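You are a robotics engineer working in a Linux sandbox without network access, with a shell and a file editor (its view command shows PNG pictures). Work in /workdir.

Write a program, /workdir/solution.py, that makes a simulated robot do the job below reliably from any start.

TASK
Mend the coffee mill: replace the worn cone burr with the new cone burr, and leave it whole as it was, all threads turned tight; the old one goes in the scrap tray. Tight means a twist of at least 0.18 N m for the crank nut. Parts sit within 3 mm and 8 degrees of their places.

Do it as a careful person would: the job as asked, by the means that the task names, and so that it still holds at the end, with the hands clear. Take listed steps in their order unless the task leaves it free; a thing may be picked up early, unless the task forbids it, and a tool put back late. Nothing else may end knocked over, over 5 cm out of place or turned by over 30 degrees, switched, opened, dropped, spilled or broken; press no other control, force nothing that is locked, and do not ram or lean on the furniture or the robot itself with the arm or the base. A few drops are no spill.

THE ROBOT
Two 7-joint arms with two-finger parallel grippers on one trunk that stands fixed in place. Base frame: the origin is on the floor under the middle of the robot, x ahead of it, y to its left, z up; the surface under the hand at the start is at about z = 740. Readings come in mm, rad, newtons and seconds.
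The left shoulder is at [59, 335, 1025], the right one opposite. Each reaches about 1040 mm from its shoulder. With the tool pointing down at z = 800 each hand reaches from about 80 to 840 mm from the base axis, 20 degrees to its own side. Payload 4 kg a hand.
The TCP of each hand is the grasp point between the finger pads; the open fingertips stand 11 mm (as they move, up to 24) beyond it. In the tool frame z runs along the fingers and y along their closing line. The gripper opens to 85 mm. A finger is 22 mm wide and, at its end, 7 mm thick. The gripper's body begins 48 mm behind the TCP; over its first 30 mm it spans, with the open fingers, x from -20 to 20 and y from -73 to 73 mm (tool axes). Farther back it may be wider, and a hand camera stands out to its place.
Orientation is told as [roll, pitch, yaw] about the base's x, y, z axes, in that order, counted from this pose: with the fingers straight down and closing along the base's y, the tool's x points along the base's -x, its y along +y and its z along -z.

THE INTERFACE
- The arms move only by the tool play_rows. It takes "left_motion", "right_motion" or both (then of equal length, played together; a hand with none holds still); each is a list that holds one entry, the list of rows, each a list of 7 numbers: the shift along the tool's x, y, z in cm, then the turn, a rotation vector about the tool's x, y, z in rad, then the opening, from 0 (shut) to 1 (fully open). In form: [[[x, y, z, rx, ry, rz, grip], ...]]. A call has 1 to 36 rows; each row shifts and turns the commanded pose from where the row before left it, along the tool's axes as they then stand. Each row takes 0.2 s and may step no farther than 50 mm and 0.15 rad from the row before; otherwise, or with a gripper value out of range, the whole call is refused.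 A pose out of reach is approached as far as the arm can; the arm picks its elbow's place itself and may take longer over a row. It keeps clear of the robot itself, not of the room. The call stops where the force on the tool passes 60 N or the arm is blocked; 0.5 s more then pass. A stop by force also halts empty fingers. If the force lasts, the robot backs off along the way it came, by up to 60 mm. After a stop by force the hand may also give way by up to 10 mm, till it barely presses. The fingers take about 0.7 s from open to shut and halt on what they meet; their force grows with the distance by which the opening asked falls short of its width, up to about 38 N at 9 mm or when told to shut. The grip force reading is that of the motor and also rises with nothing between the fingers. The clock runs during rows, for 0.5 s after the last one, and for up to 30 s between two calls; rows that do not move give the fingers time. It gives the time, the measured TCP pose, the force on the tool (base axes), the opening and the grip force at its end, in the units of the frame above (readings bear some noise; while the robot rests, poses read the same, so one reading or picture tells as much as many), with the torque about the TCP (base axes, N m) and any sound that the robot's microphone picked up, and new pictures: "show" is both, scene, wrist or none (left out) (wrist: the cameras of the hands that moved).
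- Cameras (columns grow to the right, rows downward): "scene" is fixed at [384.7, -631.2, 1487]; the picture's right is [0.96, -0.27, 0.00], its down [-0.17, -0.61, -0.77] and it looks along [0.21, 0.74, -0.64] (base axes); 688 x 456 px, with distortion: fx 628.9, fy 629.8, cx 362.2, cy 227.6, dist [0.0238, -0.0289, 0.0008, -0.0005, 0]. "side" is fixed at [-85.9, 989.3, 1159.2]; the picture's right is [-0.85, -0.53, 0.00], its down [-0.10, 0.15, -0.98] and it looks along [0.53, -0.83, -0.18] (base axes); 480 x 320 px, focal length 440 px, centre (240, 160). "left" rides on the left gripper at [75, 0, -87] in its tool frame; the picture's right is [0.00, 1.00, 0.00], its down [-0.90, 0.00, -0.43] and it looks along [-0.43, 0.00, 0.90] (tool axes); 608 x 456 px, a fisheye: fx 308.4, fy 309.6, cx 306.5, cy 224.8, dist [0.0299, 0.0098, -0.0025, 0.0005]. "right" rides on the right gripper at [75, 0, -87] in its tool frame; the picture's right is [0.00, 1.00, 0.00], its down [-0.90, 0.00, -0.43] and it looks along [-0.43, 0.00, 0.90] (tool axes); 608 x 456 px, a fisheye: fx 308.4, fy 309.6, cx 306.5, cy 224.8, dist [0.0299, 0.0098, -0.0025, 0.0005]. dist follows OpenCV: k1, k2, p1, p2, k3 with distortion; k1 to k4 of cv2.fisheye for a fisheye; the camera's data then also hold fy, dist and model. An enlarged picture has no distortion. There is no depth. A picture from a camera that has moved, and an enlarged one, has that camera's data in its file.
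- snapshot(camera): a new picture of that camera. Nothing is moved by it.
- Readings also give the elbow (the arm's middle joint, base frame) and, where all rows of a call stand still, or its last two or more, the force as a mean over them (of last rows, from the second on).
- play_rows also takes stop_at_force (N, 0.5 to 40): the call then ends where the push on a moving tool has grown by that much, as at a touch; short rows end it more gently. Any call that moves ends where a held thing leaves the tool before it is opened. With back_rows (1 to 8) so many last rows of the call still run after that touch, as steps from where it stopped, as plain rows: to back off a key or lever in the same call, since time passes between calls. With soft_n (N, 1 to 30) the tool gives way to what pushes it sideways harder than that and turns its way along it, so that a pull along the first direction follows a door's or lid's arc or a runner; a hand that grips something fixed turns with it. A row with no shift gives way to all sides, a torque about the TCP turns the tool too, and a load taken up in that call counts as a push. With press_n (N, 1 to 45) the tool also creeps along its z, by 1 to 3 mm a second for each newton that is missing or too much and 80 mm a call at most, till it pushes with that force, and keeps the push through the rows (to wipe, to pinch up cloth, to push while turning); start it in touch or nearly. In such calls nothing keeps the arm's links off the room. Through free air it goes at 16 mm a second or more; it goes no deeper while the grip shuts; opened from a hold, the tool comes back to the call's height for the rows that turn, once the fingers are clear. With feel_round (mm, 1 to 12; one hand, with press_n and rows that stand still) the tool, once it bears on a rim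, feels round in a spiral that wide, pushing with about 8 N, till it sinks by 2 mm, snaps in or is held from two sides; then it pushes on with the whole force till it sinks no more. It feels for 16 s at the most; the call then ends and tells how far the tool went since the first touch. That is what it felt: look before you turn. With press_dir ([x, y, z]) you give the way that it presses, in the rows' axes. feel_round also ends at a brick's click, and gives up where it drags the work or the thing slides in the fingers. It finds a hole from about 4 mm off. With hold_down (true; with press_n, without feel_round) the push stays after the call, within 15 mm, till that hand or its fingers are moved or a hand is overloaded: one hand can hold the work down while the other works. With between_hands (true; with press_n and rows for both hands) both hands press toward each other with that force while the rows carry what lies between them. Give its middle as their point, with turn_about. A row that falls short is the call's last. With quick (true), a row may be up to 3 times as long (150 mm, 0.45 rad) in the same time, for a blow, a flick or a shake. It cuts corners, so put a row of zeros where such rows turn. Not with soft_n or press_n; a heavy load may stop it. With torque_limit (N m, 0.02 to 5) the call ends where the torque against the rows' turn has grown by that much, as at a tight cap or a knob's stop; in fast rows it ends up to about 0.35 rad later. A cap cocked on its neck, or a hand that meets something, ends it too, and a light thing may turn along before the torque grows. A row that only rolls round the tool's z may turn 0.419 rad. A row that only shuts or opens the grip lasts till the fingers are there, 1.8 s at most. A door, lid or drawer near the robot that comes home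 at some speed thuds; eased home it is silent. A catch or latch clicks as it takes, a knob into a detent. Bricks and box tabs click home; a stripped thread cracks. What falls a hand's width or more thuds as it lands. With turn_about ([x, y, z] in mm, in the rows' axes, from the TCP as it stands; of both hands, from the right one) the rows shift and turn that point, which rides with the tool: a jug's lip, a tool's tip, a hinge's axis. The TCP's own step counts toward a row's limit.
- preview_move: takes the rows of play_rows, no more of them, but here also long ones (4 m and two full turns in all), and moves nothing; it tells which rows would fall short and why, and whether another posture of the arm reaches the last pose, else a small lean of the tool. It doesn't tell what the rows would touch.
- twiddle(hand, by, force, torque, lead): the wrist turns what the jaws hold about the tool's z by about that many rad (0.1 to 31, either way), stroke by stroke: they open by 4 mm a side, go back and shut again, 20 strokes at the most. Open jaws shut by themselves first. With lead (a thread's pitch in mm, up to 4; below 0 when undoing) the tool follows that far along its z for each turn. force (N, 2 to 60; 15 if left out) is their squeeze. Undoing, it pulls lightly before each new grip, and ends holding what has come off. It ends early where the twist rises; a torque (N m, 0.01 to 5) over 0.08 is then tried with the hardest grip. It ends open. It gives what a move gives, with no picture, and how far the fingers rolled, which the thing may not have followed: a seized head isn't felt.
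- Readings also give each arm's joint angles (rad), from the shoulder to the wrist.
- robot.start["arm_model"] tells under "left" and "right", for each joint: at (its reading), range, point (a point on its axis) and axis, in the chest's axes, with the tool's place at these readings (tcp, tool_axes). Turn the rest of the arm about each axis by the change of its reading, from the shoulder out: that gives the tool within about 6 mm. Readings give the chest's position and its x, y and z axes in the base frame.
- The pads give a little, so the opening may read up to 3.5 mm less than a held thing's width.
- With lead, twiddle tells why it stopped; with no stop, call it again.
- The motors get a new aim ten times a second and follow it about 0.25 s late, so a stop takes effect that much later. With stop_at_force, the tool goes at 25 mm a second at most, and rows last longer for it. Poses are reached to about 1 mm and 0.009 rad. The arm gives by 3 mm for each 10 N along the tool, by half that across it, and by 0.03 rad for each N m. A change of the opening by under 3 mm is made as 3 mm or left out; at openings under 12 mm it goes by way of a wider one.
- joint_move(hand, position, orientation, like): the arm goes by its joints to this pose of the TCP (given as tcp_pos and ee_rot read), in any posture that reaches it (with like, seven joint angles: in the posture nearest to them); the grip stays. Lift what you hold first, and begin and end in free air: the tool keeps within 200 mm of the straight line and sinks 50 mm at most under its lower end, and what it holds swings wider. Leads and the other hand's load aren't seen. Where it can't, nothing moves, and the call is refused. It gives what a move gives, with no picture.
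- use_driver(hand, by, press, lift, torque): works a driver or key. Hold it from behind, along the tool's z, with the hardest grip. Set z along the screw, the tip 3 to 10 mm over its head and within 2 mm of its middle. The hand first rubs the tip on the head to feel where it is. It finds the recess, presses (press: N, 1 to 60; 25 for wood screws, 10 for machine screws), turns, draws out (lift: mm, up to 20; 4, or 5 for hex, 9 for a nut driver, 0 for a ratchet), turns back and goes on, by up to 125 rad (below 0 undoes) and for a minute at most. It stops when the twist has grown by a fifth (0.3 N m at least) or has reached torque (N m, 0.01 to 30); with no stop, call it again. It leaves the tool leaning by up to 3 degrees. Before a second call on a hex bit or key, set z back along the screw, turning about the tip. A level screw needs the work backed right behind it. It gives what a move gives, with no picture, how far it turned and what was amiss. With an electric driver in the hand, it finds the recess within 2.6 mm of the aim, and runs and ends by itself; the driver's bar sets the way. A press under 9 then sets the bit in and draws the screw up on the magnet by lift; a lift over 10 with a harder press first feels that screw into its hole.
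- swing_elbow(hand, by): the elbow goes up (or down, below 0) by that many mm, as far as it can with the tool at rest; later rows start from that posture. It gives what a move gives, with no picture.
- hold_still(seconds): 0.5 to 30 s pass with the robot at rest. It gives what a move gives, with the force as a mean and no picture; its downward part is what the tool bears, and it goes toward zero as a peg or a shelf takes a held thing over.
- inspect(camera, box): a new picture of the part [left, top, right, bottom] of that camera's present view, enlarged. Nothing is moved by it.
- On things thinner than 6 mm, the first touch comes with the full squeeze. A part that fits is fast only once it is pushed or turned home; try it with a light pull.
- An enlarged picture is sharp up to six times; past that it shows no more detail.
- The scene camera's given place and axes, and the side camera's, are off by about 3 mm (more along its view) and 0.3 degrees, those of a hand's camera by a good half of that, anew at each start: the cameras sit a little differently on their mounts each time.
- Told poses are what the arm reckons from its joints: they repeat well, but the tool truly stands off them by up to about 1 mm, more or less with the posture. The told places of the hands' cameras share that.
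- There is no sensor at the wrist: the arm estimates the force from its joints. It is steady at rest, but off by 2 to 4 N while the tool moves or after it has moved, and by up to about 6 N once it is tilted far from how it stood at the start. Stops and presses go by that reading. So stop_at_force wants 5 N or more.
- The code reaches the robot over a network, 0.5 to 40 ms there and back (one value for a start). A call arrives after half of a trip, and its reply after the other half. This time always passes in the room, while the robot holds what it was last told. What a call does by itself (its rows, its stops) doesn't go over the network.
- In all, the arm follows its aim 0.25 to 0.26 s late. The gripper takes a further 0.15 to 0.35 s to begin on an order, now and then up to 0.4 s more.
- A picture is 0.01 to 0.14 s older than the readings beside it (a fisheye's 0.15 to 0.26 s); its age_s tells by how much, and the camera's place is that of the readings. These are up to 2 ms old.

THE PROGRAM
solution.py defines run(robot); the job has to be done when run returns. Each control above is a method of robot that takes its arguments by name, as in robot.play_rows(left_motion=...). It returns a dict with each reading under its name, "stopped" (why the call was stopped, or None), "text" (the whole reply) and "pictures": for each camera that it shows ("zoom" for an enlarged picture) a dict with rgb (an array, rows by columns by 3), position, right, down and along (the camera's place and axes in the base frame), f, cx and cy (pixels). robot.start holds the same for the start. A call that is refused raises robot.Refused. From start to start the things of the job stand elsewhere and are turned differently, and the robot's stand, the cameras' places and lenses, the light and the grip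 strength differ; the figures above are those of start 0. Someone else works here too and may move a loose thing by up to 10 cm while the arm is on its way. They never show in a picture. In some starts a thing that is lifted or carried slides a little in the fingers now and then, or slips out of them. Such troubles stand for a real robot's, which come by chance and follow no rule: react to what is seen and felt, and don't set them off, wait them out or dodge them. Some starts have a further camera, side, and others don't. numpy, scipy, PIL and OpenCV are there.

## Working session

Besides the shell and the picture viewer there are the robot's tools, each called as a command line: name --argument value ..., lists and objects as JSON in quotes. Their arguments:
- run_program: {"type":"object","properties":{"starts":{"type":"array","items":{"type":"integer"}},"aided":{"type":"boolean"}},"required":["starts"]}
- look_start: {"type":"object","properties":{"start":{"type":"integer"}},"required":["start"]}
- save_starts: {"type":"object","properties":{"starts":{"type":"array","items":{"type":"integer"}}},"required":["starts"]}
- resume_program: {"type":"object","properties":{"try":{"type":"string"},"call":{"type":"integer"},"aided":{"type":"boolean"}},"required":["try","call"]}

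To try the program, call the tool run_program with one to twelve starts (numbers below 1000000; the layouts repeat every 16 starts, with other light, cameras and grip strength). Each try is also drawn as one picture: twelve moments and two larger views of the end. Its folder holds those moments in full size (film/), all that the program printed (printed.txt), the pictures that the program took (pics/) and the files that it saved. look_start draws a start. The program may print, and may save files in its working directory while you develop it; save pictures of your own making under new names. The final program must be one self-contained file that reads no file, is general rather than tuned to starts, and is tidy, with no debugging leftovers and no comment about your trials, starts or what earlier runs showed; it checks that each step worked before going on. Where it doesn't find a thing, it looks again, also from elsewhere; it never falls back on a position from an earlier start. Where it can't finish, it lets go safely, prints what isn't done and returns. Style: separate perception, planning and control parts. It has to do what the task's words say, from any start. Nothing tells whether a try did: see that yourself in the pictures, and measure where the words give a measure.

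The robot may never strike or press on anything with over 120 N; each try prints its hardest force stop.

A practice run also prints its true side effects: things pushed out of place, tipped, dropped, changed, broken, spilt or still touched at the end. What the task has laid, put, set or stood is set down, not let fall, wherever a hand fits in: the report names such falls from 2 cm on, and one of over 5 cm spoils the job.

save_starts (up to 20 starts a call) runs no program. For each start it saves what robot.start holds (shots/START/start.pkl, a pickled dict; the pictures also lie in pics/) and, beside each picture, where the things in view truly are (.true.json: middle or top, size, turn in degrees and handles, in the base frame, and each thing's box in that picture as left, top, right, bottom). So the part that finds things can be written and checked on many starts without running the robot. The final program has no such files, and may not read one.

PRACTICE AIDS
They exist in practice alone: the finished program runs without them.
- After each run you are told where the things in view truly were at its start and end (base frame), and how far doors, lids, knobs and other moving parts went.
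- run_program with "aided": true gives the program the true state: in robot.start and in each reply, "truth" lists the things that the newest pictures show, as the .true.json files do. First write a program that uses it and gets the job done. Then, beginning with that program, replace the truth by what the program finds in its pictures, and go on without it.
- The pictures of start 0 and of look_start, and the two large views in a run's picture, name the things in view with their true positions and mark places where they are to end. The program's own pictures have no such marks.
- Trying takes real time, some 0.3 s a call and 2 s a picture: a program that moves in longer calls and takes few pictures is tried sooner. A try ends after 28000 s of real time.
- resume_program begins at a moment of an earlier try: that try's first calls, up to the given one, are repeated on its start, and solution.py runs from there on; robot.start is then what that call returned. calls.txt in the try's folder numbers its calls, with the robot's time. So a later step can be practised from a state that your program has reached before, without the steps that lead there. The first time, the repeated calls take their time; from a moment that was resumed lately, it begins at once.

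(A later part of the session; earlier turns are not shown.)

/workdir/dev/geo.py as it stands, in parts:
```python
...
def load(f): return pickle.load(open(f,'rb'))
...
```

```bash
cd /workdir; cat dev/vis1.py; cat solution.py | tail -80
```

```text
from scipy.optimize import least_squares
def plan_view(pic,c,half,res,img=None):
    n=int(round(half/res)); g=np.arange(-n,n+1)*res
    P=np.stack(np.broadcast_arrays(c[0]+g[None,:],c[1]+g[:,None],c[2]),-1)
    uv=project(pic,P.reshape(-1,3)).astype(np.float32).reshape(2*n+1,2*n+1,2)
    px=np.linalg.norm(uv[n,n+1]-uv[n,n])
    im=pic['rgb'].astype(np.float32)
    if px>1.2: im=cv2.GaussianBlur(im,(0,0),px*0.4)
    return cv2.remap(im,uv[...,0],uv[...,1],cv2.INTER_LINEAR,borderMode=cv2.BORDER_REPLICATE)
def ring_search(pic,rings,c,reach,res):
    tot=0
    for r,h in rings:
        k=int(np.ceil(r/res))+2; m=int(round(reach/res))
        I=cv2.GaussianBlur(plan_view(pic,[c[0],c[1],c[2]+h],(k+m)*res,res),(0,0),0.8)
        gx,gy=cv2.Sobel(I,cv2.CV_32F,1,0)/8,cv2.Sobel(I,cv2.CV_32F,0,1)/8
        xx,yy,xy=(gx*gx).sum(-1),(gy*gy).sum(-1),(gx*gy).sum(-1); t=xx+yy+3.0**2
        y,x=np.mgrid[-k:k+1,-k:k+1]; w=np.exp(-0.5*((np.hypot(x,y)-r/res)/0.6)**2); w/=w.sum(); a=2*np.arctan2(y,x)
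        s=cv2.matchTemplate((xx-yy)/t,(w*np.cos(a)).astype(np.float32),cv2.TM_CCORR)+cv2.matchTemplate(2*xy/t,(w*np.sin(a)).astype(np.float32),cv2.TM_CCORR)
        tot=tot+s/len(rings)
    j,i=np.unravel_index(tot.argmax(),tot.shape)
    return np.array([c[0]+(i-m)*res,c[1]+(j-m)*res,c[2]]),float(tot.max())
def ring_fit(pic,rings,c,free_z=False,na=120):
    im=cv2.GaussianBlur(pic['rgb'].astype(np.float32),(0,0),1.0); c=np.array(c,float)
    a=np.linspace(0,2*np.pi,na,endpoint=False); nrm=np.stack([np.cos(a),np.sin(a),0*a],-1)
    N=np.concatenate([nrm]*len(rings)); L=np.concatenate([nrm*r+UP*h for r,h in rings])
    for win in(0.45,0.3):
        s=np.linspace(-win,win,25)
        uv=project(pic,(c+L[:,None]+N[:,None]*s[None,:,None]).reshape(-1,3)).astype(np.float32).reshape(len(L),-1,2)
        g=np.linalg.norm(np.gradient(cv2.remap(im,uv[...,0],uv[...,1],cv2.INTER_LINEAR),axis=1),axis=-1)
        k=g.argmax(1); ok=(k>0)&(k<24); E=c+L+N*s[k][:,None]; ray=E-pic['position']
        def res(x):
            cc=np.array([x[0],x[1],x[2] if free_z else c[2]]); Q=cc+L
            hit=pic['position']+ray*((Q[:,2]-pic['position'][2])/ray[:,2])[:,None]
            return (np.linalg.norm((hit-cc)[:,:2],axis=1)-np.linalg.norm(L[:,:2],axis=1))[ok]
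        o=least_squares(res,c[:3 if free_z else 2],loss='cauchy',f_scale=0.08); c[:len(o.x)]=o.x
    return c,float((np.abs(o.fun)<0.15).sum()/len(L))
SHAFT=[(3.02,0),(3.98,-1)]; CONE=[(4.33,40),(7.0,40)]; RING=[(20.02,28),(26.9,28),(27.9,27.2)]
HOPPER=[(5.88,58),(9.24,58),(10,57.3),(45,39.5)]; CRANK=[(5.38,10),(10.24,10),(11,9.3)]
def measure(a,rings,c,name,size,reach=5,free_z=False):
    top=np.array(c,float)+UP*rings[0][1]
    a.look(top,name,size); pic=pickle.load(open(name+'z.pkl','rb'))
    c1,s=ring_search(pic,rings,c,reach,0.25); c2,q=ring_fit(pic,rings,c1,free_z)
    print('  meas',name,np.round(c2,2),round(s,2),round(q,2)); return c2
        s.g=w/85; s.play([[0,0,0,0,0,0,float(s.g)]]); s.log('grip',w)
    def log(s,*a):
        print(*a,'| t',s.last['t'],s.rd('tcp_pos'),s.rd('ee_rot'),'F',s.rd('wrist_force'),'op',s.rd('opening'),s.rd('gripper_force'),'j',s.rd('joint angles')[5:],extra(s.last)[:150])
    def snap(s,name,cam=None):
        cam=cam or s.h
        r=s.r.snapshot(camera=cam); save(name,r['pictures'][cam],r); return r
    def look(s,P,name,size=60,cam=None):
        r=s.snap(name,cam); cam=cam or s.h; pic=r['pictures'][cam]
        uv=project(pic,P)[0]; w=max(pic['f']*size/np.linalg.norm(np.array(P)-pic['position']),20)
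        z=s.r.inspect(camera=cam,box=[int(x) for x in(uv[0]-w,uv[1]-w,uv[0]+w,uv[1]+w)]); save(name+'z',z['pictures']['zoom'],z)
        return r
def save(name,pic,r=None):
    Image.fromarray(pic['rgb']).save(name+'.png'); pickle.dump(dict(pic,truth=r.get('truth') if r else None),open(name+'.pkl','wb'))
def project(pic,P):
    P=np.atleast_2d(np.asarray(P,float))-np.asarray(pic['position'])
    x,y,z=P@np.asarray(pic['right']),P@np.asarray(pic['down']),P@np.asarray(pic['along'])
    f=pic['f'];fy=pic.get('fy',f);m=pic.get('model');k=pic.get('dist')
    if m=='fisheye':
        r=np.hypot(x,y);th=np.arctan2(r,z);td=th*(1+k[0]*th**2+k[1]*th**4+k[2]*th**6+k[3]*th**8)
        sc=td/np.maximum(r,1e-9);u,v=x*sc,y*sc
    else:
        u,v=x/z,y/z
        if m=='radial':
            r2=u*u+v*v;g=1+k[0]*r2+k[1]*r2**2+k[4]*r2**3
            u,v=u*g+2*k[2]*u*v+k[3]*(r2+2*u*u),v*g+k[2]*(r2+2*v*v)+2*k[3]*u*v
    return np.stack([f*u+pic['cx'],fy*v+pic['cy']],-1)
def truth(r): return {x['name']:x for x in r.get('truth') or []}
def show(r,*names):
    T=truth(r)
    print('   ','; '.join(f"{n} {T[n].get('centre')} y{T[n]['yaw']} t{T[n].get('tilt')} {T[n].get('foot_top_z')}" for n in names if n in T))
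def extra(r):
    return ' / '.join(l for l in r['text'].split('\n') if not l.startswith(('left_','right_','chest','t:')) and 'joints allow' not in l)
from scipy.optimize import least_squares
def plan_view(pic,c,half,res,img=None):
    n=int(round(half/res)); g=np.arange(-n,n+1)*res
    P=np.stack(np.broadcast_arrays(c[0]+g[None,:],c[1]+g[:,None],c[2]),-1)
    uv=project(pic,P.reshape(-1,3)).astype(np.float32).reshape(2*n+1,2*n+1,2)
    px=np.linalg.norm(uv[n,n+1]-uv[n,n])
    im=pic['rgb'].astype(np.float32)
    if px>1.2: im=cv2.GaussianBlur(im,(0,0),px*0.4)
    return cv2.remap(im,uv[...,0],uv[...,1],cv2.INTER_LINEAR,borderMode=cv2.BORDER_REPLICATE)
def ring_search(pic,rings,c,reach,res):
    tot=0
    for r,h in rings:
        k=int(np.ceil(r/res))+2; m=int(round(reach/res))
        I=cv2.GaussianBlur(plan_view(pic,[c[0],c[1],c[2]+h],(k+m)*res,res),(0,0),0.8)
        gx,gy=cv2.Sobel(I,cv2.CV_32F,1,0)/8,cv2.Sobel(I,cv2.CV_32F,0,1)/8
        xx,yy,xy=(gx*gx).sum(-1),(gy*gy).sum(-1),(gx*gy).sum(-1); t=xx+yy+3.0**2
        y,x=np.mgrid[-k:k+1,-k:k+1]; w=np.exp(-0.5*((np.hypot(x,y)-r/res)/0.6)**2); w/=w.sum(); a=2*np.arctan2(y,x)
        s=cv2.matchTemplate((xx-yy)/t,(w*np.cos(a)).astype(np.float32),cv2.TM_CCORR)+cv2.matchTemplate(2*xy/t,(w*np.sin(a)).astype(np.float32),cv2.TM_CCORR)
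        tot=tot+s/len(rings)
    j,i=np.unravel_index(tot.argmax(),tot.shape)
    return np.array([c[0]+(i-m)*res,c[1]+(j-m)*res,c[2]]),float(tot.max())
def ring_fit(pic,rings,c,free_z=False,na=120):
    im=cv2.GaussianBlur(pic['rgb'].astype(np.float32),(0,0),1.0); c=np.array(c,float)
    a=np.linspace(0,2*np.pi,na,endpoint=False); nrm=np.stack([np.cos(a),np.sin(a),0*a],-1)
    N=np.concatenate([nrm]*len(rings)); L=np.concatenate([nrm*r+UP*h for r,h in rings])
    for win in(0.45,0.3):
        s=np.linspace(-win,win,25)
        uv=project(pic,(c+L[:,None]+N[:,None]*s[None,:,None]).reshape(-1,3)).astype(np.float32).reshape(len(L),-1,2)
        g=np.linalg.norm(np.gradient(cv2.remap(im,uv[...,0],uv[...,1],cv2.INTER_LINEAR),axis=1),axis=-1)
        k=g.argmax(1); ok=(k>0)&(k<24); E=c+L+N*s[k][:,None]; ray=E-pic['position']
        def res(x):
            cc=np.array([x[0],x[1],x[2] if free_z else c[2]]); Q=cc+L
            hit=pic['position']+ray*((Q[:,2]-pic['position'][2])/ray[:,2])[:,None]
            return (np.linalg.norm((hit-cc)[:,:2],axis=1)-np.linalg.norm(L[:,:2],axis=1))[ok]
        o=least_squares(res,c[:3 if free_z else 2],loss='cauchy',f_scale=0.08); c[:len(o.x)]=o.x
    return c,float((np.abs(o.fun)<0.15).sum()/len(L))
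SHAFT=[(3.02,0),(3.98,-1)]; CONE=[(4.33,40),(7.0,40)]; RING=[(20.02,28),(26.9,28),(27.9,27.2)]
HOPPER=[(5.88,58),(9.24,58),(10,57.3),(45,39.5)]; CRANK=[(5.38,10),(10.24,10),(11,9.3)]
def measure(a,rings,c,name,size,reach=5,free_z=False):
    top=np.array(c,float)+UP*rings[0][1]
    a.look(top,name,size); pic=pickle.load(open(name+'z.pkl','rb'))
    c1,s=ring_search(pic,rings,c,reach,0.25); c2,q=ring_fit(pic,rings,c1,free_z)
    print('  meas',name,np.round(c2,2),round(s,2),round(q,2)); return c2
def run(robot):
    a=Arm(robot,'left'); p=a.p.copy(); y=a.yaw; R=a.R
    for k in range(22):
        a.play([[0,0,0,0,0,0.04,0]]+[[0,0,0,0,0,0,0]]*2); T=truth(a.snap('x'))
        print(a.rd('ee_rot')[2],a.rd('wrist_torque')[2],[T[n]['yaw'] for n in('crank nut','mill crank','mill hopper','coffee mill')],T['crank nut']['centre'],extra(a.last))
```

```bash
cd /workdir; for i in 4 5 6 7 8 9; do echo "#### e$i"; cat dev/e$i.py; done; cat dev/mont.py; cat dev/reach.py; ls runs/008_start0 runs/011_start0 shots/3 shots/3/pics
```

```text
#### e4
def run(robot):
    b=Bot(robot); h='left'
    def L(tag):
        r=b.last; print(tag,r['t'],r[h+'_tcp_pos'],r[h+'_ee_rot'],r[h+'_wrist_force'],r[h+'_joint angles'][-1])
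    b.move(h,[520,100,1000],down(0))
    b.move(h,[520,100,1000],down(-np.pi/2))
    R=lean(-0.45,0.62)
    b.move(h,[640,29,980],R); L('start'); print(b.last['left_joint angles'],R2rpy(R))
    def row(d,n=1,z=0):
        v=R.T@np.array(d,float)/10/n
        b.play(h,[[*v,0,0,0,0.6]]*n+[[0,0,0,0,0,0,0.6]]*z); L(str(d))
    row([0,0,0]); row([0,0,0],z=5)
    for i in range(5): row([0.3,0,0])
    for i in range(5): row([-0.3,0,0])
    for i in range(3): row([0,0.5,0])
    for i in range(3): row([0,-0.5,0])
    row([0,0,-20],4); row([0,0,-20],4);row([0,0,40],4);row([0,0,-20],4)
    row([0,30,0],2);row([0,-30,0],2);row([30,0,0],2);row([-30,0,0],2)
    for i in range(10): row([0,0,-2])
    b.last=robot.hold_still(seconds=2); L('hold')
    r=robot.preview_move(left_motion=[[[0,0,10,0,0,0,0.6],[0,0,30,0,0,0,0.6]]]); print(r)
#### e5
def run(robot):
    o=Arm(robot,'right'); o.go([350,-480,1120]); a=Arm(robot,'left'); m=np.array([678,29.])
    def at(xy,z,w,yaw,tilt=LEAN): return tcp_for([*xy,z],yaw,tilt,w)
    def take(name,xy,z,w,yaw,lift,size,wo=None):
        a.go(at(xy,z+lift,w,yaw),yaw,LEAN,w=wo or w+16,rest=3); a.look([*xy,z],name+'_0',size)
        a.go(at(xy,z,w,yaw),step=8,stop_at_force=8); a.go(a.p,rest=2,quiet=True); a.look([*xy,z],name+'_1',size)
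        a.look([*xy,z],name+'_s',70,'scene')
        a.grip(0); r=a.look([*xy,z],name+'_2',size); show(r,name.replace('_',' '),'coffee mill')
    def park(name,xy,z,w,yaw,size):
        a.go(at(xy,900,w,yaw),yaw); a.go(at(xy,z+15,w,yaw),rest=3);r=a.look([*xy,z+15],name+'_4',size); show(r,name.replace('_',' '))
        a.go(at(xy,z-5,w,yaw),step=3,stop_at_force=6)
        a.grip(w+16); a.go(a.p+UP*30,rest=3); r=a.look([*xy,z],name+'_5',size); show(r,name.replace('_',' '))
        a.go(a.p+UP*170)
    a.go([560,80,990],a.yaw,0)
    yaw=a.near(np.radians(-72)+np.pi)
    a.go([560,80,990],yaw,LEAN)
    take('mill_crank',m,886,22,yaw,35,30)
    a.go(at(m,886.5,22,yaw,LEAN+0.157),tilt=LEAN+0.157,rest=2); r=a.look([*m,890],'crank_lv',30); show(r,'mill crank')
    a.go(a.p+UP*35,step=4,rest=2); r=a.look([*m,920],'crank_3',30); show(r,'mill crank')
    xy=[400,-20]
    a.go(at(xy,950,22,yaw,a.tilt)); a.go(at(xy,760,22,yaw,a.tilt));a.go(at(xy,735,22,yaw,a.tilt),step=3,stop_at_force=6)
    a.grip(38); a.go(a.p+UP*40,tilt=LEAN,rest=3); r=a.look([xy[0],xy[1]-30,750],'crank_5',70); show(r,'mill crank'); a.go(a.p+UP*170)
    yaw=a.near(-0.45+np.pi)
    take('mill_hopper',m,869,20,yaw,50,55)
    a.go(a.p+UP*90,step=5,rest=2); r=a.look([*m,950],'hopper_3',55); show(r,'mill hopper')
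    a.go(at([400,-170],960,20,yaw)); park('mill_hopper',[400,-170],783,20,yaw,55)
    a.go(at([400,-170],960,20,yaw))
    take('ring_burr',m,822,56,yaw,90,40)
    a.go(a.p+UP*110,step=5,rest=2); r=a.look([*m,930],'ring_3',40); show(r,'ring burr')
    a.go(at([510,-100],940,56,yaw));park('ring_burr',[510,-100],756,56,yaw,40)
    a.go(at([510,-100],960,20,yaw))
    take('worn_cone_burr',m,834,16,yaw,80,35)
    a.go(a.p+UP*110,step=5,rest=2); r=a.look([*m,950],'worn_3',25); show(r,'worn cone burr')
    park('worn_cone_burr',[516,54],771,16,yaw,25)
    a.go(at(m,930,16,yaw),w=50,rest=3); a.look([*m,904],'shaft',40)
    a.look([*m,860],'shaft_s',70,'scene')
#### e6
def run(robot):
    a=Arm(robot,'left'); m=np.array([678,29.]); yaw=a.yaw
    def at(xy,z,w,yaw,tilt=LEAN): return tcp_for([xy[0],xy[1],z],yaw,tilt,w)
    a.go(at(m,930,16,yaw),yaw,LEAN,rest=3)
    S=measure(a,SHAFT,[*m,904],'shaft',20)
    c=np.array([634,-106.]); y2=a.near(np.pi-0.1)
    a.go(at(c,930,16,y2),y2); a.go(at(c,800,16,y2),w=32,rest=3)
    measure(a,CONE,[*c,740],'new0',25)
    a.go(at(c,768,16,y2),step=8,stop_at_force=8); a.grip(0)
    measure(a,CONE,[*c,740],'new1',25,free_z=True)
    a.go(a.p+UP*180); a.go(at(m,938,16,yaw),yaw,rest=3)
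    C=measure(a,CONE,[*m,910],'held',25,free_z=True); off=C-np.array(a.rd('tcp_pos'))
    for k,d in enumerate([(0,0),(0.8,0),(1.3,0),(0,1.3),(-1.8,0),(0,-2.5)]):
        P=S+np.array([*d,0])-off
        a.go(P+UP*6,step=3,rest=2,quiet=True); r=a.snap('x'); show(r,'cone burr','coffee mill')
        a.go(P-UP*12,step=2,stop_at_force=7); print(d,'foot',np.round(np.array(a.rd('tcp_pos'))+off-S,2))
        r=a.look([*m,940],f'ins{k}',25); show(r,'cone burr','coffee mill')
        a.go(P+UP*6,step=3,quiet=True)
    a.go(P+UP*1,step=3,quiet=True)
    a.play([[0,0,0,0,0,0,0]]*3,press_n=8,feel_round=4,press_dir=[float(x) for x in a.R.T@-UP]); a.log('feel'); print(extra(a.last)); a.sync()
    r=a.look([*m,940],f'feel',25); show(r,'cone burr','coffee mill')
#### e7
NUT=[(12.8,15)]
def run(robot):
    a=Arm(robot,'left'); m=np.array([678,29.]); yaw=a.near(np.pi-0.45); S=np.array([675.95,29.84,904])
    def at(xy,z,w,yaw,tilt=LEAN): return tcp_for([xy[0],xy[1],z],yaw,tilt,w)
    a.go(a.p-UP*22,step=2,stop_at_force=7); show(a.snap('x'),'cone burr'); a.grip(32); a.go(a.p+UP*120,yaw,LEAN)
    for name,rings,xy,hg,w,seat,y,size in [('ring burr',RING,[512,-100],16,56,806,yaw,40),('mill hopper',HOPPER,[402,-170],42,20,826,yaw,55),('mill crank',CRANK,[400,-20],2,22,884,a.near(np.radians(108)),25)]:
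        n=name[5:]
        a.go(at(xy,960,w,y),y); a.go(at(xy,770+hg,w,y),w=w+16,rest=3)
        c=measure(a,rings,[*xy,740],n+'0',size)
        a.go(at(c,740+hg,w,y),step=8,stop_at_force=8); a.grip(0)
        a.go(at(c,930+hg,w,y)); a.go(at(S,912+hg,w,y),rest=3)
        C=measure(a,rings,[*S[:2],912],n+'1',size,free_z=True); off=C-np.array(a.rd('tcp_pos')); show(a.snap('x'),name)
        a.go(S-off+UP*3,step=3,quiet=True)
        a.go([*(S-off)[:2],seat-4-off[2]],step=4,stop_at_force=7); print('foot',np.round(np.array(a.rd('tcp_pos'))+off-[*S[:2],seat],2)); show(a.snap('x'),name)
        a.grip(w+16); a.go(at(S,930,w,y),rest=3); show(a.snap('x'),name,'coffee mill')
        measure(a,rings,[*S[:2],seat],n+'2',size,free_z=True)
        a.go(at(S,960,w,y))
    xy=[400,100]
    a.go(at(xy,960,26,yaw),yaw); a.go(at(xy,780,26,yaw),w=42,rest=3)
    c=measure(a,NUT,[*xy,740],'nut0',25)
    a.go([400,100,820],yaw,0,rest=3); a.look([400,100,750],'nut1',25)
    a.go([400,100,765.5],step=8,stop_at_force=8); a.grip(0); a.look([400,100,750],'nut2',25)
    a.go([400,100,950]); a.go([678,29,940],rest=3); a.look([678,29,920],'nut3',25); show(a.snap('x'),'crank nut')
    a.go([678,29,915],step=2,stop_at_force=6); show(a.snap('x'),'crank nut'); a.look([678,29,905],'nut4',40,'scene')
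    for k in range(3):
        a.last=robot.twiddle(hand='left',by=31 if k else 3.1,force=15,lead=1.25,torque=0.25); a.sync(); a.log('tw'); print(extra(a.last))
        show(a.snap('x'),'crank nut','mill crank','coffee mill','mill hopper')
#### e8
NUT=[(12.8,15)]
def run(robot):
    a=Arm(robot,'left'); m=np.array([678,29.]); yaw=a.near(np.pi-0.45); S=np.array([675.95,29.84,904])
    def at(xy,z,w,yaw,tilt=LEAN): return tcp_for([xy[0],xy[1],z],yaw,tilt,w)
    for name,rings,xy,hg,w,seat,y,size in [('mill crank',CRANK,[400,-20],2,22,884,a.near(np.radians(108)),25)]:
        n=name[5:]; a.grip(0)
        a.go(at(xy,930+hg,w,y),y,LEAN); a.go(at(S,912+hg,w,y),rest=3)
        C=measure(a,rings,[*S[:2],912],n+'1',size,free_z=True); off=C-np.array(a.rd('tcp_pos')); show(a.snap('x'),name)
        a.settle(S-off+UP*3); a.look(S,'crank_h',20)
        a.go([*(S-off)[:2],seat-4-off[2]],step=4,stop_at_force=7); print('foot',np.round(np.array(a.rd('tcp_pos'))+off-[*S[:2],seat],2)); show(a.snap('x'),name)
        a.grip(w+16); a.go(at(S,930,w,y),rest=3); show(a.snap('x'),name,'coffee mill')
        measure(a,rings,[*S[:2],seat],n+'2',size,free_z=True)
        a.go(at(S,960,w,y))
    xy=[400,100]
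    a.go([400,100,950],yaw,0,w=42)
    a.go([400,100,820],rest=3); a.look([400,100,750],'nut1',25)
    a.go([400,100,765.5],step=8,stop_at_force=8); a.grip(0); a.look([400,100,750],'nut2',25)
    a.go([400,100,950]); a.go([678,29,940],rest=3); a.look([678,29,920],'nut3',25); show(a.snap('x'),'crank nut')
    a.settle(np.array([678,29,933.]))
    a.go([678,29,915],step=2,stop_at_force=6); show(a.snap('x'),'crank nut'); a.look([678,29,905],'nut4',40,'scene')
    for k in range(3):
        a.last=robot.twiddle(hand='left',by=31 if k else 3.1,force=15,lead=1.25,torque=0.25); a.sync(); a.log('tw'); print(extra(a.last))
        show(a.snap('x'),'crank nut','mill crank','coffee mill','mill hopper')
#### e9
def run(robot):
    a=Arm(robot,'left')
    for k in range(3):
        a.last=robot.twiddle(hand='left',by=[2,10,3][k],force=15,lead=1.25,torque=0.25); a.sync(); a.log('tw'); print(extra(a.last),a.rd('wrist_torque'))
        show(a.snap('x'),'crank nut','mill crank','coffee mill','mill hopper')
    a.grip(0); print(a.rd('wrist_torque'))
    for k in range(8):
        a.go(a.p,a.yaw-0.02,rest=2,quiet=True); print(a.rd('ee_rot'),a.rd('wrist_torque'),a.last.get('left_mean torque'));show(a.snap('x'),'crank nut','mill crank','coffee mill')
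import sys, numpy as np
from PIL import Image, ImageDraw
def mont(files,out,cols=2,h=None,label=True):
    ims=[Image.open(f).convert('RGB') if isinstance(f,str) else Image.fromarray(f) for f in files]
    if h: ims=[i.resize((int(i.width*h/i.height),h),Image.LANCZOS) for i in ims]
    W=max(i.width for i in ims);H=max(i.height for i in ims)
    rows=(len(ims)+cols-1)//cols
    M=Image.new('RGB',(W*cols,H*rows))
    for k,i in enumerate(ims):
        M.paste(i,(W*(k%cols),H*(k//cols)))
        if label and isinstance(files[k],str): ImageDraw.Draw(M).text((W*(k%cols)+3,H*(k//cols)+3),'/'.join(files[k].split('/')[-2:]),fill=(255,255,0))
    M.save(out)
if __name__=='__main__':
    mont(sys.argv[4:],sys.argv[1],int(sys.argv[2]),int(sys.argv[3]))
import pickle,json,numpy as np
for s in range(16):
    d=pickle.load(open(f'shots/{s}/start.pkl','rb'))
    th={}
    for c in d['pictures']:
        for t in json.load(open(f'shots/{s}/pics/000_{c}.true.json'))['things']: th.setdefault(t['name'],t)
    m=np.array(th['coffee mill']['centre'])
    o=[]
    for h in('left','right'):
        A=d['arm_model'][h];P=np.array(A['point'])
        L=np.linalg.norm(P[3]-P[1])+np.linalg.norm(P[5]-P[3]); T=np.linalg.norm(P[5]-A['tcp'])
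        sh=np.array([60,330 if h=='left' else -330,1025]);r=np.linalg.norm(m[:2]-sh[:2])
        o.append((round(r),round(1025+np.sqrt(max(0,L*L-r*r))-T)))
    print(s,m[:2],th['mill crank']['yaw'],o,round(L,1),round(T,1),np.round(d['left_joint angles'],2),np.round(d['right_joint angles'],2))
runs/008_start0:
calls.txt
crank_3.pkl
crank_3.png
crank_3z.pkl
crank_3z.png
crank_5.pkl
crank_5.png
crank_5z.pkl
crank_5z.png
crank_lv.pkl
crank_lv.png
crank_lvz.pkl
crank_lvz.png
film
film.png
hopper_3.pkl
hopper_3.png
hopper_3z.pkl
hopper_3z.png
mill_crank_0.pkl
mill_crank_0.png
mill_crank_0z.pkl
mill_crank_0z.png
mill_crank_1.pkl
mill_crank_1.png
mill_crank_1z.pkl
mill_crank_1z.png
mill_crank_2.pkl
mill_crank_2.png
mill_crank_2z.pkl
mill_crank_2z.png
mill_crank_s.pkl
mill_crank_s.png
mill_crank_sz.pkl
mill_crank_sz.png
mill_hopper_0.pkl
mill_hopper_0.png
mill_hopper_0z.pkl
mill_hopper_0z.png
mill_hopper_1.pkl
mill_hopper_1.png
mill_hopper_1z.pkl
mill_hopper_1z.png
mill_hopper_2.pkl
mill_hopper_2.png
mill_hopper_2z.pkl
mill_hopper_2z.png
mill_hopper_4.pkl
mill_hopper_4.png
mill_hopper_4z.pkl
mill_hopper_4z.png
mill_hopper_5.pkl
mill_hopper_5.png
mill_hopper_5z.pkl
mill_hopper_5z.png
mill_hopper_s.pkl
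mill_hopper_s.png
mill_hopper_sz.pkl
mill_hopper_sz.png
pics
printed.txt
ring_3.pkl
ring_3.png
ring_3z.pkl
ring_3z.png
ring_burr_0.pkl
ring_burr_0.png
ring_burr_0z.pkl
ring_burr_0z.png
ring_burr_1.pkl
ring_burr_1.png
ring_burr_1z.pkl
ring_burr_1z.png
ring_burr_2.pkl
ring_burr_2.png
ring_burr_2z.pkl
ring_burr_2z.png
ring_burr_4.pkl
ring_burr_4.png
ring_burr_4z.pkl
ring_burr_4z.png
ring_burr_5.pkl
ring_burr_5.png
ring_burr_5z.pkl
ring_burr_5z.png
ring_burr_s.pkl
ring_burr_s.png
ring_burr_sz.pkl
ring_burr_sz.png
shaft.pkl
shaft.png
shaft_s.pkl
shaft_s.png
shaft_sz.pkl
shaft_sz.png
shaftz.pkl
shaftz.png
solution.py
worn_3.pkl
worn_3.png
worn_3z.pkl
worn_3z.png
worn_cone_burr_0.pkl
worn_cone_burr_0.png
worn_cone_burr_0z.pkl
worn_cone_burr_0z.png
worn_cone_burr_1.pkl
worn_cone_burr_1.png
worn_cone_burr_1z.pkl
worn_cone_burr_1z.png
worn_cone_burr_2.pkl
worn_cone_burr_2.png
worn_cone_burr_2z.pkl
worn_cone_burr_2z.png
worn_cone_burr_4.pkl
worn_cone_burr_4.png
worn_cone_burr_4z.pkl
worn_cone_burr_4z.png
worn_cone_burr_5.pkl
worn_cone_burr_5.png
worn_cone_burr_5z.pkl
worn_cone_burr_5z.png
worn_cone_burr_s.pkl
worn_cone_burr_s.png
worn_cone_burr_sz.pkl
worn_cone_burr_sz.png

runs/011_start0:
calls.txt
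crank1.pkl
crank1.png
crank1z.pkl
crank1z.png
crank2.pkl
crank2.png
crank2z.pkl
crank2z.png
crank_h.pkl
crank_h.png
crank_hz.pkl
crank_hz.png
film
film.png
nut1.pkl
nut1.png
nut1z.pkl
nut1z.png
nut2.pkl
nut2.png
nut2z.pkl
nut2z.png
nut3.pkl
nut3.png
nut3z.pkl
nut3z.png
nut4.pkl
nut4.png
nut4z.pkl
nut4z.png
pics
printed.txt
solution.py
x.pkl
x.png

shots/3:
pics
start.pkl

shots/3/pics:
000_left.json
000_left.png
000_left.true.json
000_right.json
000_right.png
000_right.true.json
000_scene.json
000_scene.png
000_scene.true.json
000_side.json
000_side.png
000_side.true.json
```

View /workdir/start0/pics/000_scene.png

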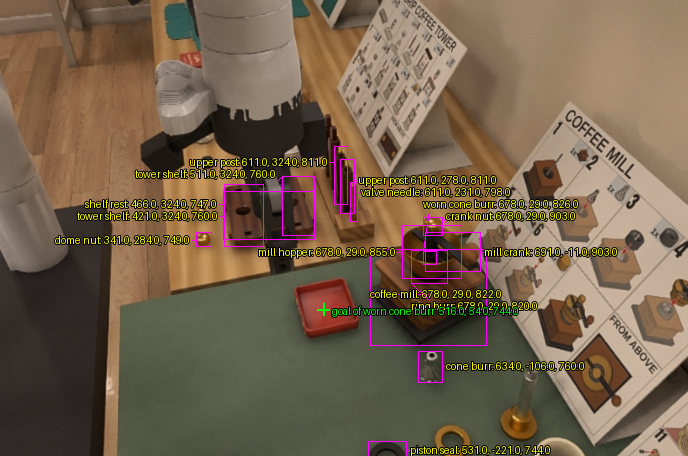

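View /workdir/dev/scene0.png

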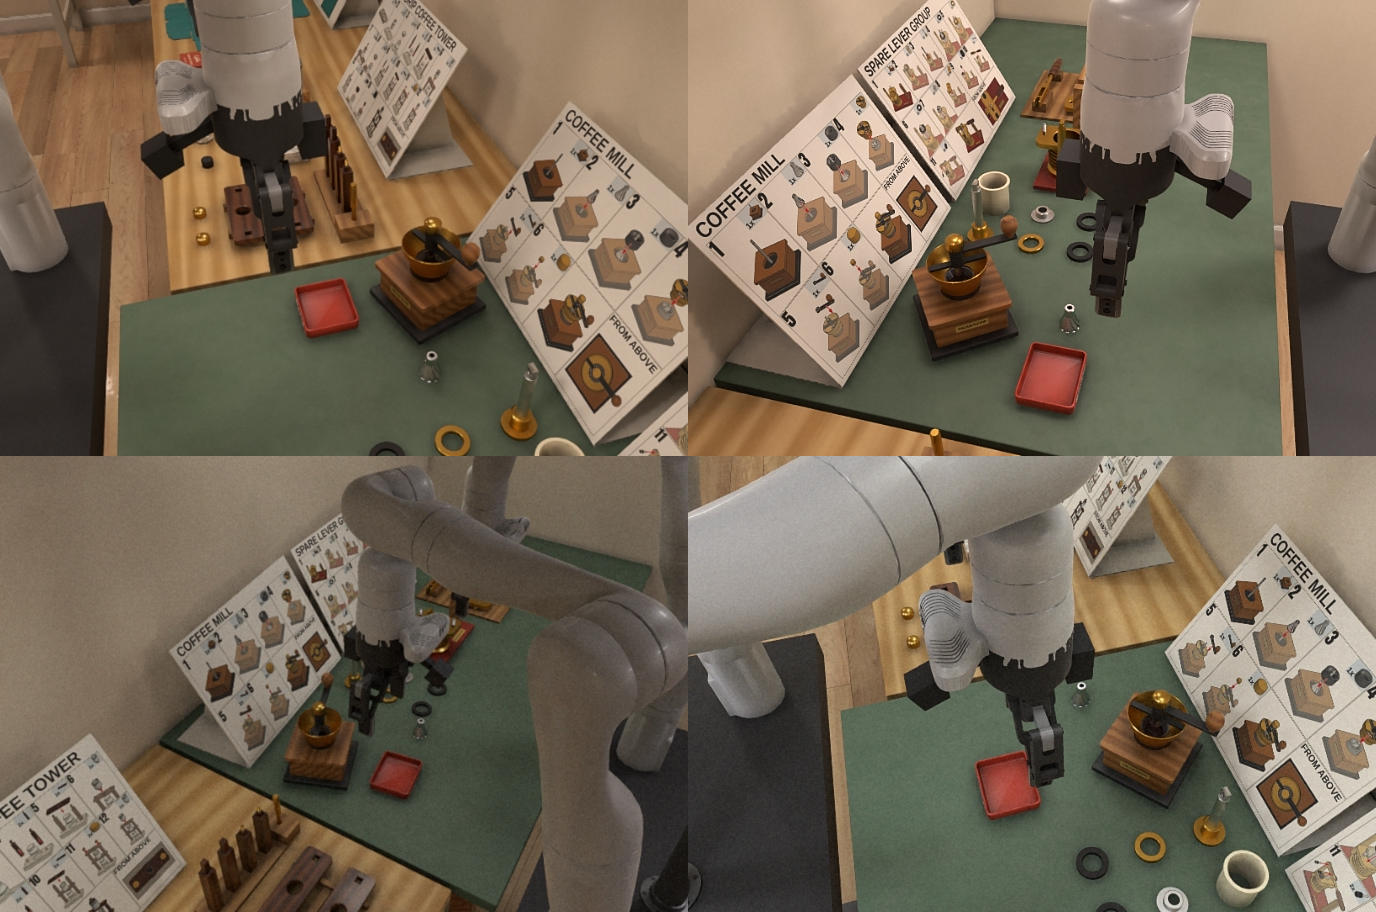

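```bash
cd /workdir; cat > dev/lay.py <<'E'
import pickle,json,numpy as np
for s in range(16):
    d=pickle.load(open(f'shots/{s}/start.pkl','rb'))
    th={}
    for c in d['pictures']:
        for t in json.load(open(f'shots/{s}/pics/000_{c}.true.json'))['things']: th.setdefault(t['name'],t)
    g=lambda n:(np.round(th[n]['centre'][:2]).astype(int).tolist(),th[n].get('yaw')) if n in th else None
    print(s,'mill',g('coffee mill'),'crank',g('mill crank')[1],'burr',g('cone burr'),[ (n,g(n)) for n in th if 'tray' in n or 'goal' in n],'L',np.round(d['left_tcp_pos']).astype(int),'R',np.round(d['right_tcp_pos']).astype(int))
print(list(th)); print(json.load(open('shots/15/pics/000_left.true.json')).keys()); print(th['coffee mill']); print(d.keys())
E
python3 dev/lay.py; python3 dev/mont.py dev/m1.png 3 400 shots/0/pics/000_left.png shots/0/pics/000_right.png shots/2/pics/000_left.png shots/2/pics/000_right.png shots/9/pics/000_left.png shots/9/pics/000_right.png
```

```text
Traceback (most recent call last):
  File "/workdir/dev/lay.py", line 8, in <module>
    print(s,'mill',g('coffee mill'),'crank',g('mill crank')[1],'burr',g('cone burr'),[ (n,g(n)) for n in th if 'tray' in n or 'goal' in n],'L',np.round(d['left_tcp_pos']).astype(int),'R',np.round(d['right_tcp_pos']).astype(int))
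                                                                                          ~^^^
  File "/workdir/dev/lay.py", line 7, in <lambda>
    g=lambda n:(np.round(th[n]['centre'][:2]).astype(int).tolist(),th[n].get('yaw')) if n in th else None
                         ~~~~~^^^^^^^^^^
KeyError: 'centre'
```

View /workdir/dev/m1.png

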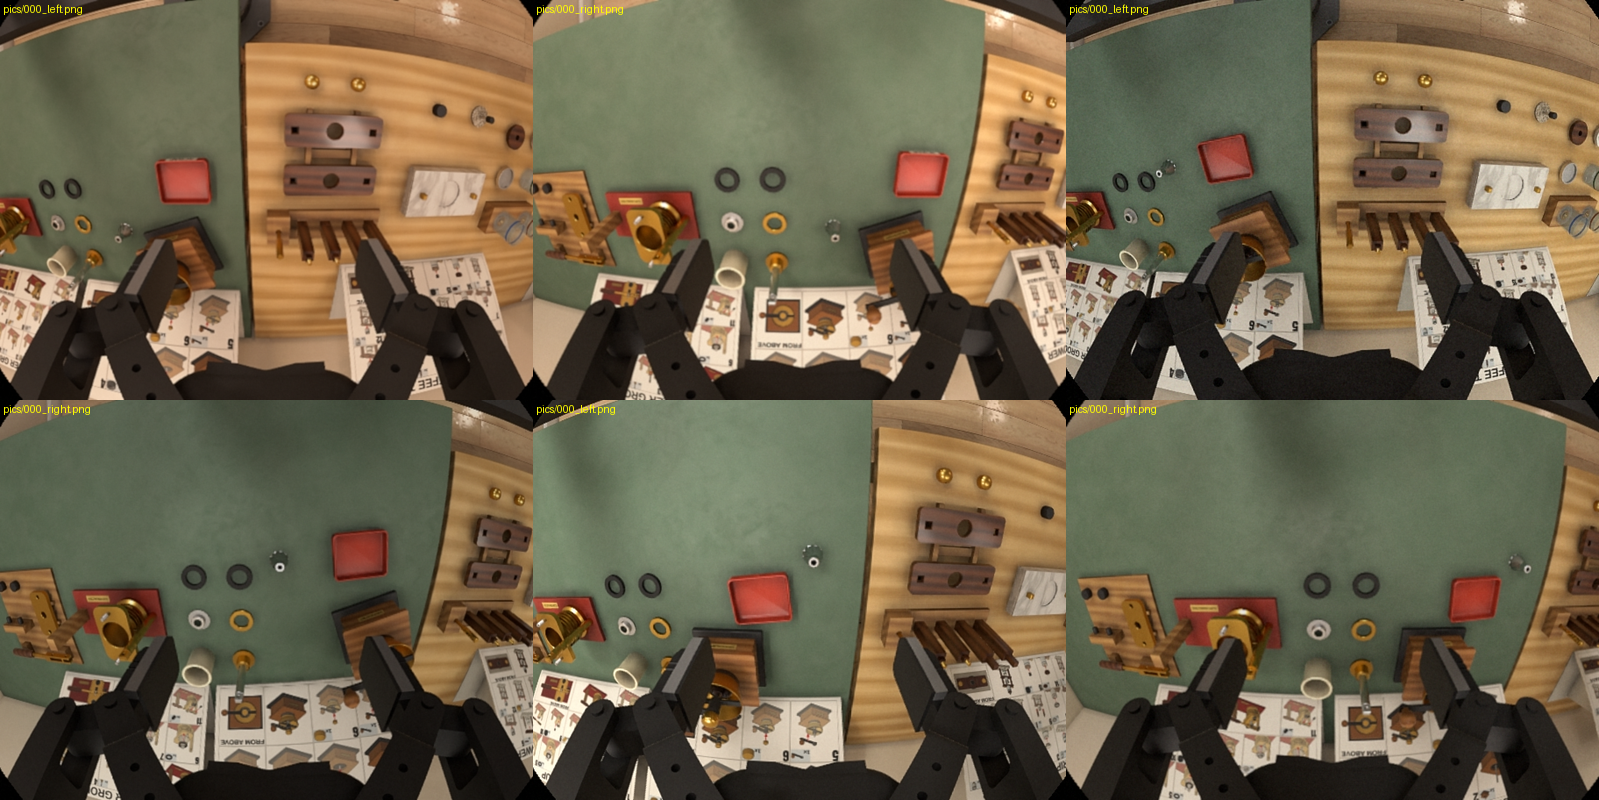

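```bash
cd /workdir; python3 - <<'E'
import json
d=json.load(open('shots/15/pics/000_left.true.json')); print({k:v for k,v in d.items() if k!='things'})
for t in d['things'][:40]:
    if any(k in t['name'] for k in ('mill','burr','tray','crank','goal')): print(t)
E
```

```text
{'time_s': 0.0}
{'name': 'coffee mill', 'centre': [665.0, -97.0, 822.0], 'size': [136.0, 136.0, 164.0], 'yaw': -85.0, 'tilt': 0, 'foot_top_z': [740.0, 904.0], 'box': [156, 255, 242, 333]}
{'name': 'cone burr', 'centre': [585.0, 74.0, 760.0], 'size': [34.0, 34.0, 40.0], 'yaw': -50.0, 'tilt': 0, 'foot_top_z': [740.0, 780.0], 'box': [275, 247, 291, 269]}
{'name': 'ring burr', 'centre': [665.0, -97.0, 820.0], 'size': [56.0, 56.0, 28.0], 'yaw': -85.0, 'tilt': 0, 'foot_top_z': [806.0, 834.0]}
{'name': 'mill hopper', 'centre': [665.0, -97.0, 855.0], 'size': [90.0, 90.0, 58.0], 'yaw': -85.0, 'tilt': 0, 'foot_top_z': [826.0, 884.0], 'box': [192, 310, 212, 345]}
{'name': 'mill crank', 'centre': [668.0, -139.0, 903.0], 'size': [106.0, 26.0, 38.0], 'yaw': -85.0, 'tilt': 0, 'foot_top_z': [884.0, 922.0]}
{'name': 'crank nut', 'centre': [665.0, -97.0, 903.0], 'size': [26.0, 26.0, 19.0], 'yaw': -85.0, 'tilt': 0, 'foot_top_z': [894.0, 913.0]}
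{'name': 'worn cone burr', 'centre': [665.0, -97.0, 826.0], 'size': [34.0, 34.0, 40.0], 'yaw': -85.0, 'tilt': 0, 'foot_top_z': [806.0, 846.0]}
{'name': 'scrap tray', 'top': [470.0, -23.0, 744.0], 'size': [94.0, 79.0], 'yaw': -96.0}
```

```bash
cd /workdir; cat > dev/lay.py <<'E'
import pickle,json,numpy as np
def layout(s):
    d=pickle.load(open(f'/workdir/shots/{s}/start.pkl','rb'))
    th={}
    for c in d['pictures']:
        for t in json.load(open(f'/workdir/shots/{s}/pics/000_{c}.true.json'))['things']: th.setdefault(t['name'],t)
    return d,th
if __name__=='__main__':
  for s in range(16):
    d,th=layout(s)
    g=lambda n:(np.round(th[n].get('centre',th[n].get('top'))[:2]).astype(int).tolist(),th[n].get('yaw')) if n in th else None
    print(s,'mill',g('coffee mill'),'crank',g('mill crank')[1],'burr',g('cone burr')[0],'tray',g('scrap tray'),'L',np.round(d['left_tcp_pos']).astype(int),'R',np.round(d['right_tcp_pos']).astype(int))
  for n,t in th.items(): print(n,t.get('centre',t.get('top')),t['size'],t.get('foot_top_z'))
  print(list(d)); print(d['arm_model']['left'])
E
python3 dev/lay.py; python3 dev/reach.py
```

```text
0 mill ([678, 29], -72.0) crank -72.0 burr [634, -106] tray ([516, 54], -90.0) L [ 410  210 1120] R [ 427 -170 1109]
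1 mill ([678, -29], -145.0) crank -145.0 burr [514, -56] tray ([516, 54], -90.0) L [ 425  176 1104] R [ 416 -197 1166]
2 mill ([641, 39], -69.0) crank -69.0 burr [500, -150] tray ([485, -6], 98.0) L [ 412  203 1138] R [ 428 -168 1112]
3 mill ([674, 25], -48.0) crank -48.0 burr [606, 173] tray ([441, 35], -90.0) L [ 418  192 1125] R [ 438 -140 1133]
4 mill ([658, -39], -102.0) crank -102.0 burr [467, -61] tray ([497, 48], 1.0) L [ 356  121 1145] R [ 422 -182 1108]
5 mill ([669, 15], -52.0) crank -52.0 burr [520, -127] tray ([496, -8], 1.0) L [ 482  250 1064] R [ 434 -153 1104]
6 mill ([676, 17], -86.0) crank -86.0 burr [444, -36] tray ([516, 54], -90.0) L [ 408  213 1116] R [ 350 -138 1160]
7 mill ([657, -6], -82.0) crank -82.0 burr [480, -37] tray ([516, 104], -90.0) L [ 424  180 1110] R [ 415 -197 1140]
8 mill ([652, 83], -94.0) crank -94.0 burr [446, -40] tray ([516, 104], -90.0) L [ 411  206 1117] R [ 443 -124 1117]
9 mill ([686, 19], -91.0) crank -91.0 burr [481, 177] tray ([554, 90], 95.0) L [ 431  161 1072] R [ 424 -177 1087]
10 mill ([656, 94], -81.0) crank -81.0 burr [473, -7] tray ([516, 104], -90.0) L [ 455  297 1107] R [ 430 -162 1088]
11 mill ([703, -85], -103.0) crank -103.0 burr [567, 59] tray ([528, -76], -69.0) L [ 356  120 1153] R [ 464 -282 1100]
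12 mill ([685, -74], -81.0) crank -81.0 burr [575, 76] tray ([525, -121], -79.0) L [ 441  130 1061] R [ 452 -302 1068]
13 mill ([671, 53], -99.0) crank -99.0 burr [517, -96] tray ([484, -2], -83.0) L [ 414  201 1116] R [ 444 -118 1098]
14 mill ([660, -12], -88.0) crank -88.0 burr [620, 139] tray ([502, -5], -40.0) L [ 426  176 1068] R [ 418 -190 1092]
15 mill ([665, -97], -85.0) crank -85.0 burr [585, 74] tray ([470, -23], -96.0) L [ 357  120 1159] R [ 379 -260 1147]
coffee mill [665.0, -97.0, 822.0] [136.0, 136.0, 164.0] [740.0, 904.0]
cone burr [585.0, 74.0, 760.0] [34.0, 34.0, 40.0] [740.0, 780.0]
ring burr [665.0, -97.0, 820.0] [56.0, 56.0, 28.0] [806.0, 834.0]
mill hopper [665.0, -97.0, 855.0] [90.0, 90.0, 58.0] [826.0, 884.0]
mill crank [668.0, -139.0, 903.0] [106.0, 26.0, 38.0] [884.0, 922.0]
crank nut [665.0, -97.0, 903.0] [26.0, 26.0, 19.0] [894.0, 913.0]
worn cone burr [665.0, -97.0, 826.0] [34.0, 34.0, 40.0] [806.0, 846.0]
scrap tray [470.0, -23.0, 744.0] [94.0, 79.0] None
piston seal [531.0, -221.0, 744.0] [48.0, 48.0, 8.0] [740.0, 748.0]
dome nut [341.0, 284.0, 749.0] [25.0, 25.0, 18.0] [740.0, 758.0]
valve needle [611.0, 231.0, 798.0] [12.0, 12.0, 108.0] [744.0, 852.0]
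['stopped', 'text', 't', 'left_tcp_pos', 'left_ee_rot', 'left_wrist_force', 'left_wrist_torque', 'left_opening', 'left_gripper_force', 'left_joint angles', 'left_elbow', 'right_tcp_pos', 'right_ee_rot', 'right_wrist_force', 'right_wrist_torque', 'right_opening', 'right_gripper_force', 'right_joint angles', 'right_elbow', 'chest position', 'chest axes', 'pictures', 'arm_model']
{'at': [0.57631, 0.11956, -0.04294, 1.36747, 0.00541, 1.6523, 2.522], 'range': [[-3.05433, 3.05433], [-2.19911, 2.19911], [-3.05433, 3.05433], [0.03491, 2.53073], [-3.05433, 3.05433], [-2.04204, 2.04204], [-3.05433, 3.05433]], 'point': [[60.0, 330.0, -128.4], [62.9, 334.5, 0.0], [87.5, 326.2, 208.9], [104.8, 307.3, 417.8], [270.3, 181.7, 435.3], [356.3, 120.4, 444.2], [356.5, 120.0, 276.7]], 'axis': [[0.0, 0.0, -1.0], [0.5449, 0.8385, 0.0], [0.1001, -0.065, 0.9929], [0.5801, 0.8145, -0.0051], [0.8119, -0.5777, 0.0838], [0.5797, 0.8148, 0.0002], [0.0021, -0.0012, -1.0]], 'slides': [False, False, False, False, False, False, False], 'tcp': [356.8, 119.9, 134.7], 'tool_axes': [[-1.0, -0.0012, -0.0021], [-0.0011, 1.0, -0.0012], [0.0021, -0.0012, -1.0]]}
0 [678.  29.] -72.0 [(687, 976), (715, 888)] 735.2 309.5 [-0.2   0.18 -0.65  1.46  0.11  1.54  2.7 ] [-0.17  0.3  -0.8   1.4   0.21  1.53  2.52]
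1 [678. -29.] -145.0 [(715, 888), (687, 976)] 735.2 309.5 [-0.06  0.25 -0.6   1.43  0.14  1.5   2.61] [-0.11  0.2  -0.61  1.28  0.12  1.69  2.67]
2 [641.  39.] -69.0 [(650, 1060), (688, 974)] 735.2 309.5 [-0.22  0.2  -0.71  1.39  0.13  1.6   2.66] [-0.04  0.27 -0.62  1.39  0.16  1.54  2.57]
3 [674.  25.] -48.0 [(686, 981), (709, 909)] 735.1 309.5 [-0.15  0.22 -0.67  1.4   0.14  1.56  2.64] [ 0.12  0.3  -0.51  1.26  0.15  1.62  2.54]
4 [658. -39.] -102.0 [(703, 932), (665, 1029)] 735.3 309.5 [ 0.26  0.14 -0.42  1.4   0.06  1.61  2.47] [-0.32  0.31 -0.98  1.43  0.26  1.53  2.5 ]
5 [669.  15.] -52.0 [(686, 981), (700, 941)] 735.3 309.5 [-0.44  0.44 -0.98  1.43  0.37  1.46  2.62] [ 0.01  0.29 -0.61  1.38  0.17  1.52  2.54]
6 [676.  17.] -86.0 [(691, 967), (707, 917)] 735.2 309.5 [ 0.04  0.14 -0.33  1.49  0.04  1.52  2.77] [ 0.32  0.09 -0.29  1.4   0.03  1.65  2.53]
7 [657.  -6.] -82.0 [(685, 982), (679, 997)] 735.3 309.5 [-0.04  0.23 -0.56  1.43  0.12  1.52  2.63] [-0.36  0.26 -0.96  1.36  0.22  1.62  2.56]
8 [652.  83.] -94.0 [(641, 1075), (722, 855)] 735.2 309.5 [-0.2   0.19 -0.66  1.46  0.12  1.53  2.68] [ 0.11  0.34 -0.57  1.27  0.18  1.58  2.48]
9 [686.  19.] -91.0 [(699, 943), (717, 879)] 735.2 309.5 [ 0.04  0.27 -0.51  1.49  0.14  1.41  2.58] [-0.27  0.31 -0.92  1.48  0.25  1.47  2.49]
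10 [656.  94.] -81.0 [(641, 1075), (731, 790)] 735.2 309.5 [-0.41  0.26 -0.65  1.42  0.16  1.52  2.9 ] [-0.11  0.3  -0.74  1.44  0.21  1.47  2.52]
11 [703. -85.] -103.0 [(765, 715), (688, 975)] 735.2 309.5 [ 0.61  0.12 -0.    1.39  0.    1.63  2.53] [-0.7   0.58 -1.46  1.4   0.58  1.66  2.46]
12 [685. -74.] -81.0 [(744, 715), (675, 1006)] 735.3 309.5 [ 0.1   0.34 -0.54  1.45  0.18  1.4   2.49] [-0.79  0.51 -1.36  1.54  0.5   1.5   2.56]
13 [671.  53.] -99.0 [(671, 1016), (721, 859)] 735.2 309.5 [-0.23  0.21 -0.73  1.45  0.14  1.53  2.65] [ 0.17  0.34 -0.5   1.32  0.16  1.52  2.49]
14 [660. -12.] -88.0 [(691, 968), (679, 997)] 735.2 309.5 [-0.36  0.38 -1.08  1.53  0.34  1.43  2.4 ] [-0.39  0.31 -1.03  1.5   0.27  1.48  2.5 ]
15 [665. -97.] -85.0 [(741, 715), (648, 1062)] 735.2 309.5 [ 0.58  0.12 -0.04  1.37  0.    1.65  2.52] [ 2.14 -0.5   1.25  1.53  0.49  1.75  2.31]
```

```bash
cd /workdir; ls runs/011_start0/pics | head -20; cat runs/011_start0/pics/$(ls runs/011_start0/pics | grep zoom.json | head -1); echo; tail -5 runs/011_start0/calls.txt | cut -c1-250; cat shots/0/pics/000_left.json; python3 dev/mont.py dev/m1.png 4 400 runs/008_start0/mill_crank_0.png runs/008_start0/mill_crank_0z.png runs/008_start0/mill_hopper_0z.png runs/008_start0/ring_burr_0z.png runs/008_start0/worn_cone_burr_0z.png runs/008_start0/shaftz.png runs/011_start0/nut1z.png runs/011_start0/nut2z.png runs/011_start0/nut3z.png runs/011_start0/crank1z.png runs/008_start0/hopper_3z.png runs/008_start0/ring_3z.png
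```

```text
280_left.json
280_left.png
281_zoom.json
281_zoom.png
282_left.json
282_left.png
290_left.json
290_left.png
291_zoom.json
291_zoom.png
293_left.json
293_left.png
296_left.json
296_left.png
297_left.json
297_left.png
298_zoom.json
298_zoom.png
303_left.json
303_left.png
{"position": [674.3, 29.5, 1054.3], "right": [-0.9491, -0.3152, -0.0027], "down": [-0.3073, 0.9273, -0.2135], "along": [0.0697, -0.2018, -0.9769], "f": 1505.4, "cx": 322.3, "cy": -35.1, "age_s": 0.24}
293 553.5 s snapshot
294 616.5 s twiddle
295 616.6 s snapshot
296 676.2 s twiddle
297 676.2 s snapshot
{"position": [333.7, 209.3, 1207.9], "right": [-0.0003, 1.0, -0.0002], "down": [0.9029, 0.0003, 0.4299], "along": [0.4299, -0.0, -0.9029], "f": 308.4, "cx": 306.5, "cy": 224.8, "fy": 309.6, "dist": [0.0299, 0.0098, -0.0025, 0.0005], "model": "fisheye", "age_s": 0.256}
```

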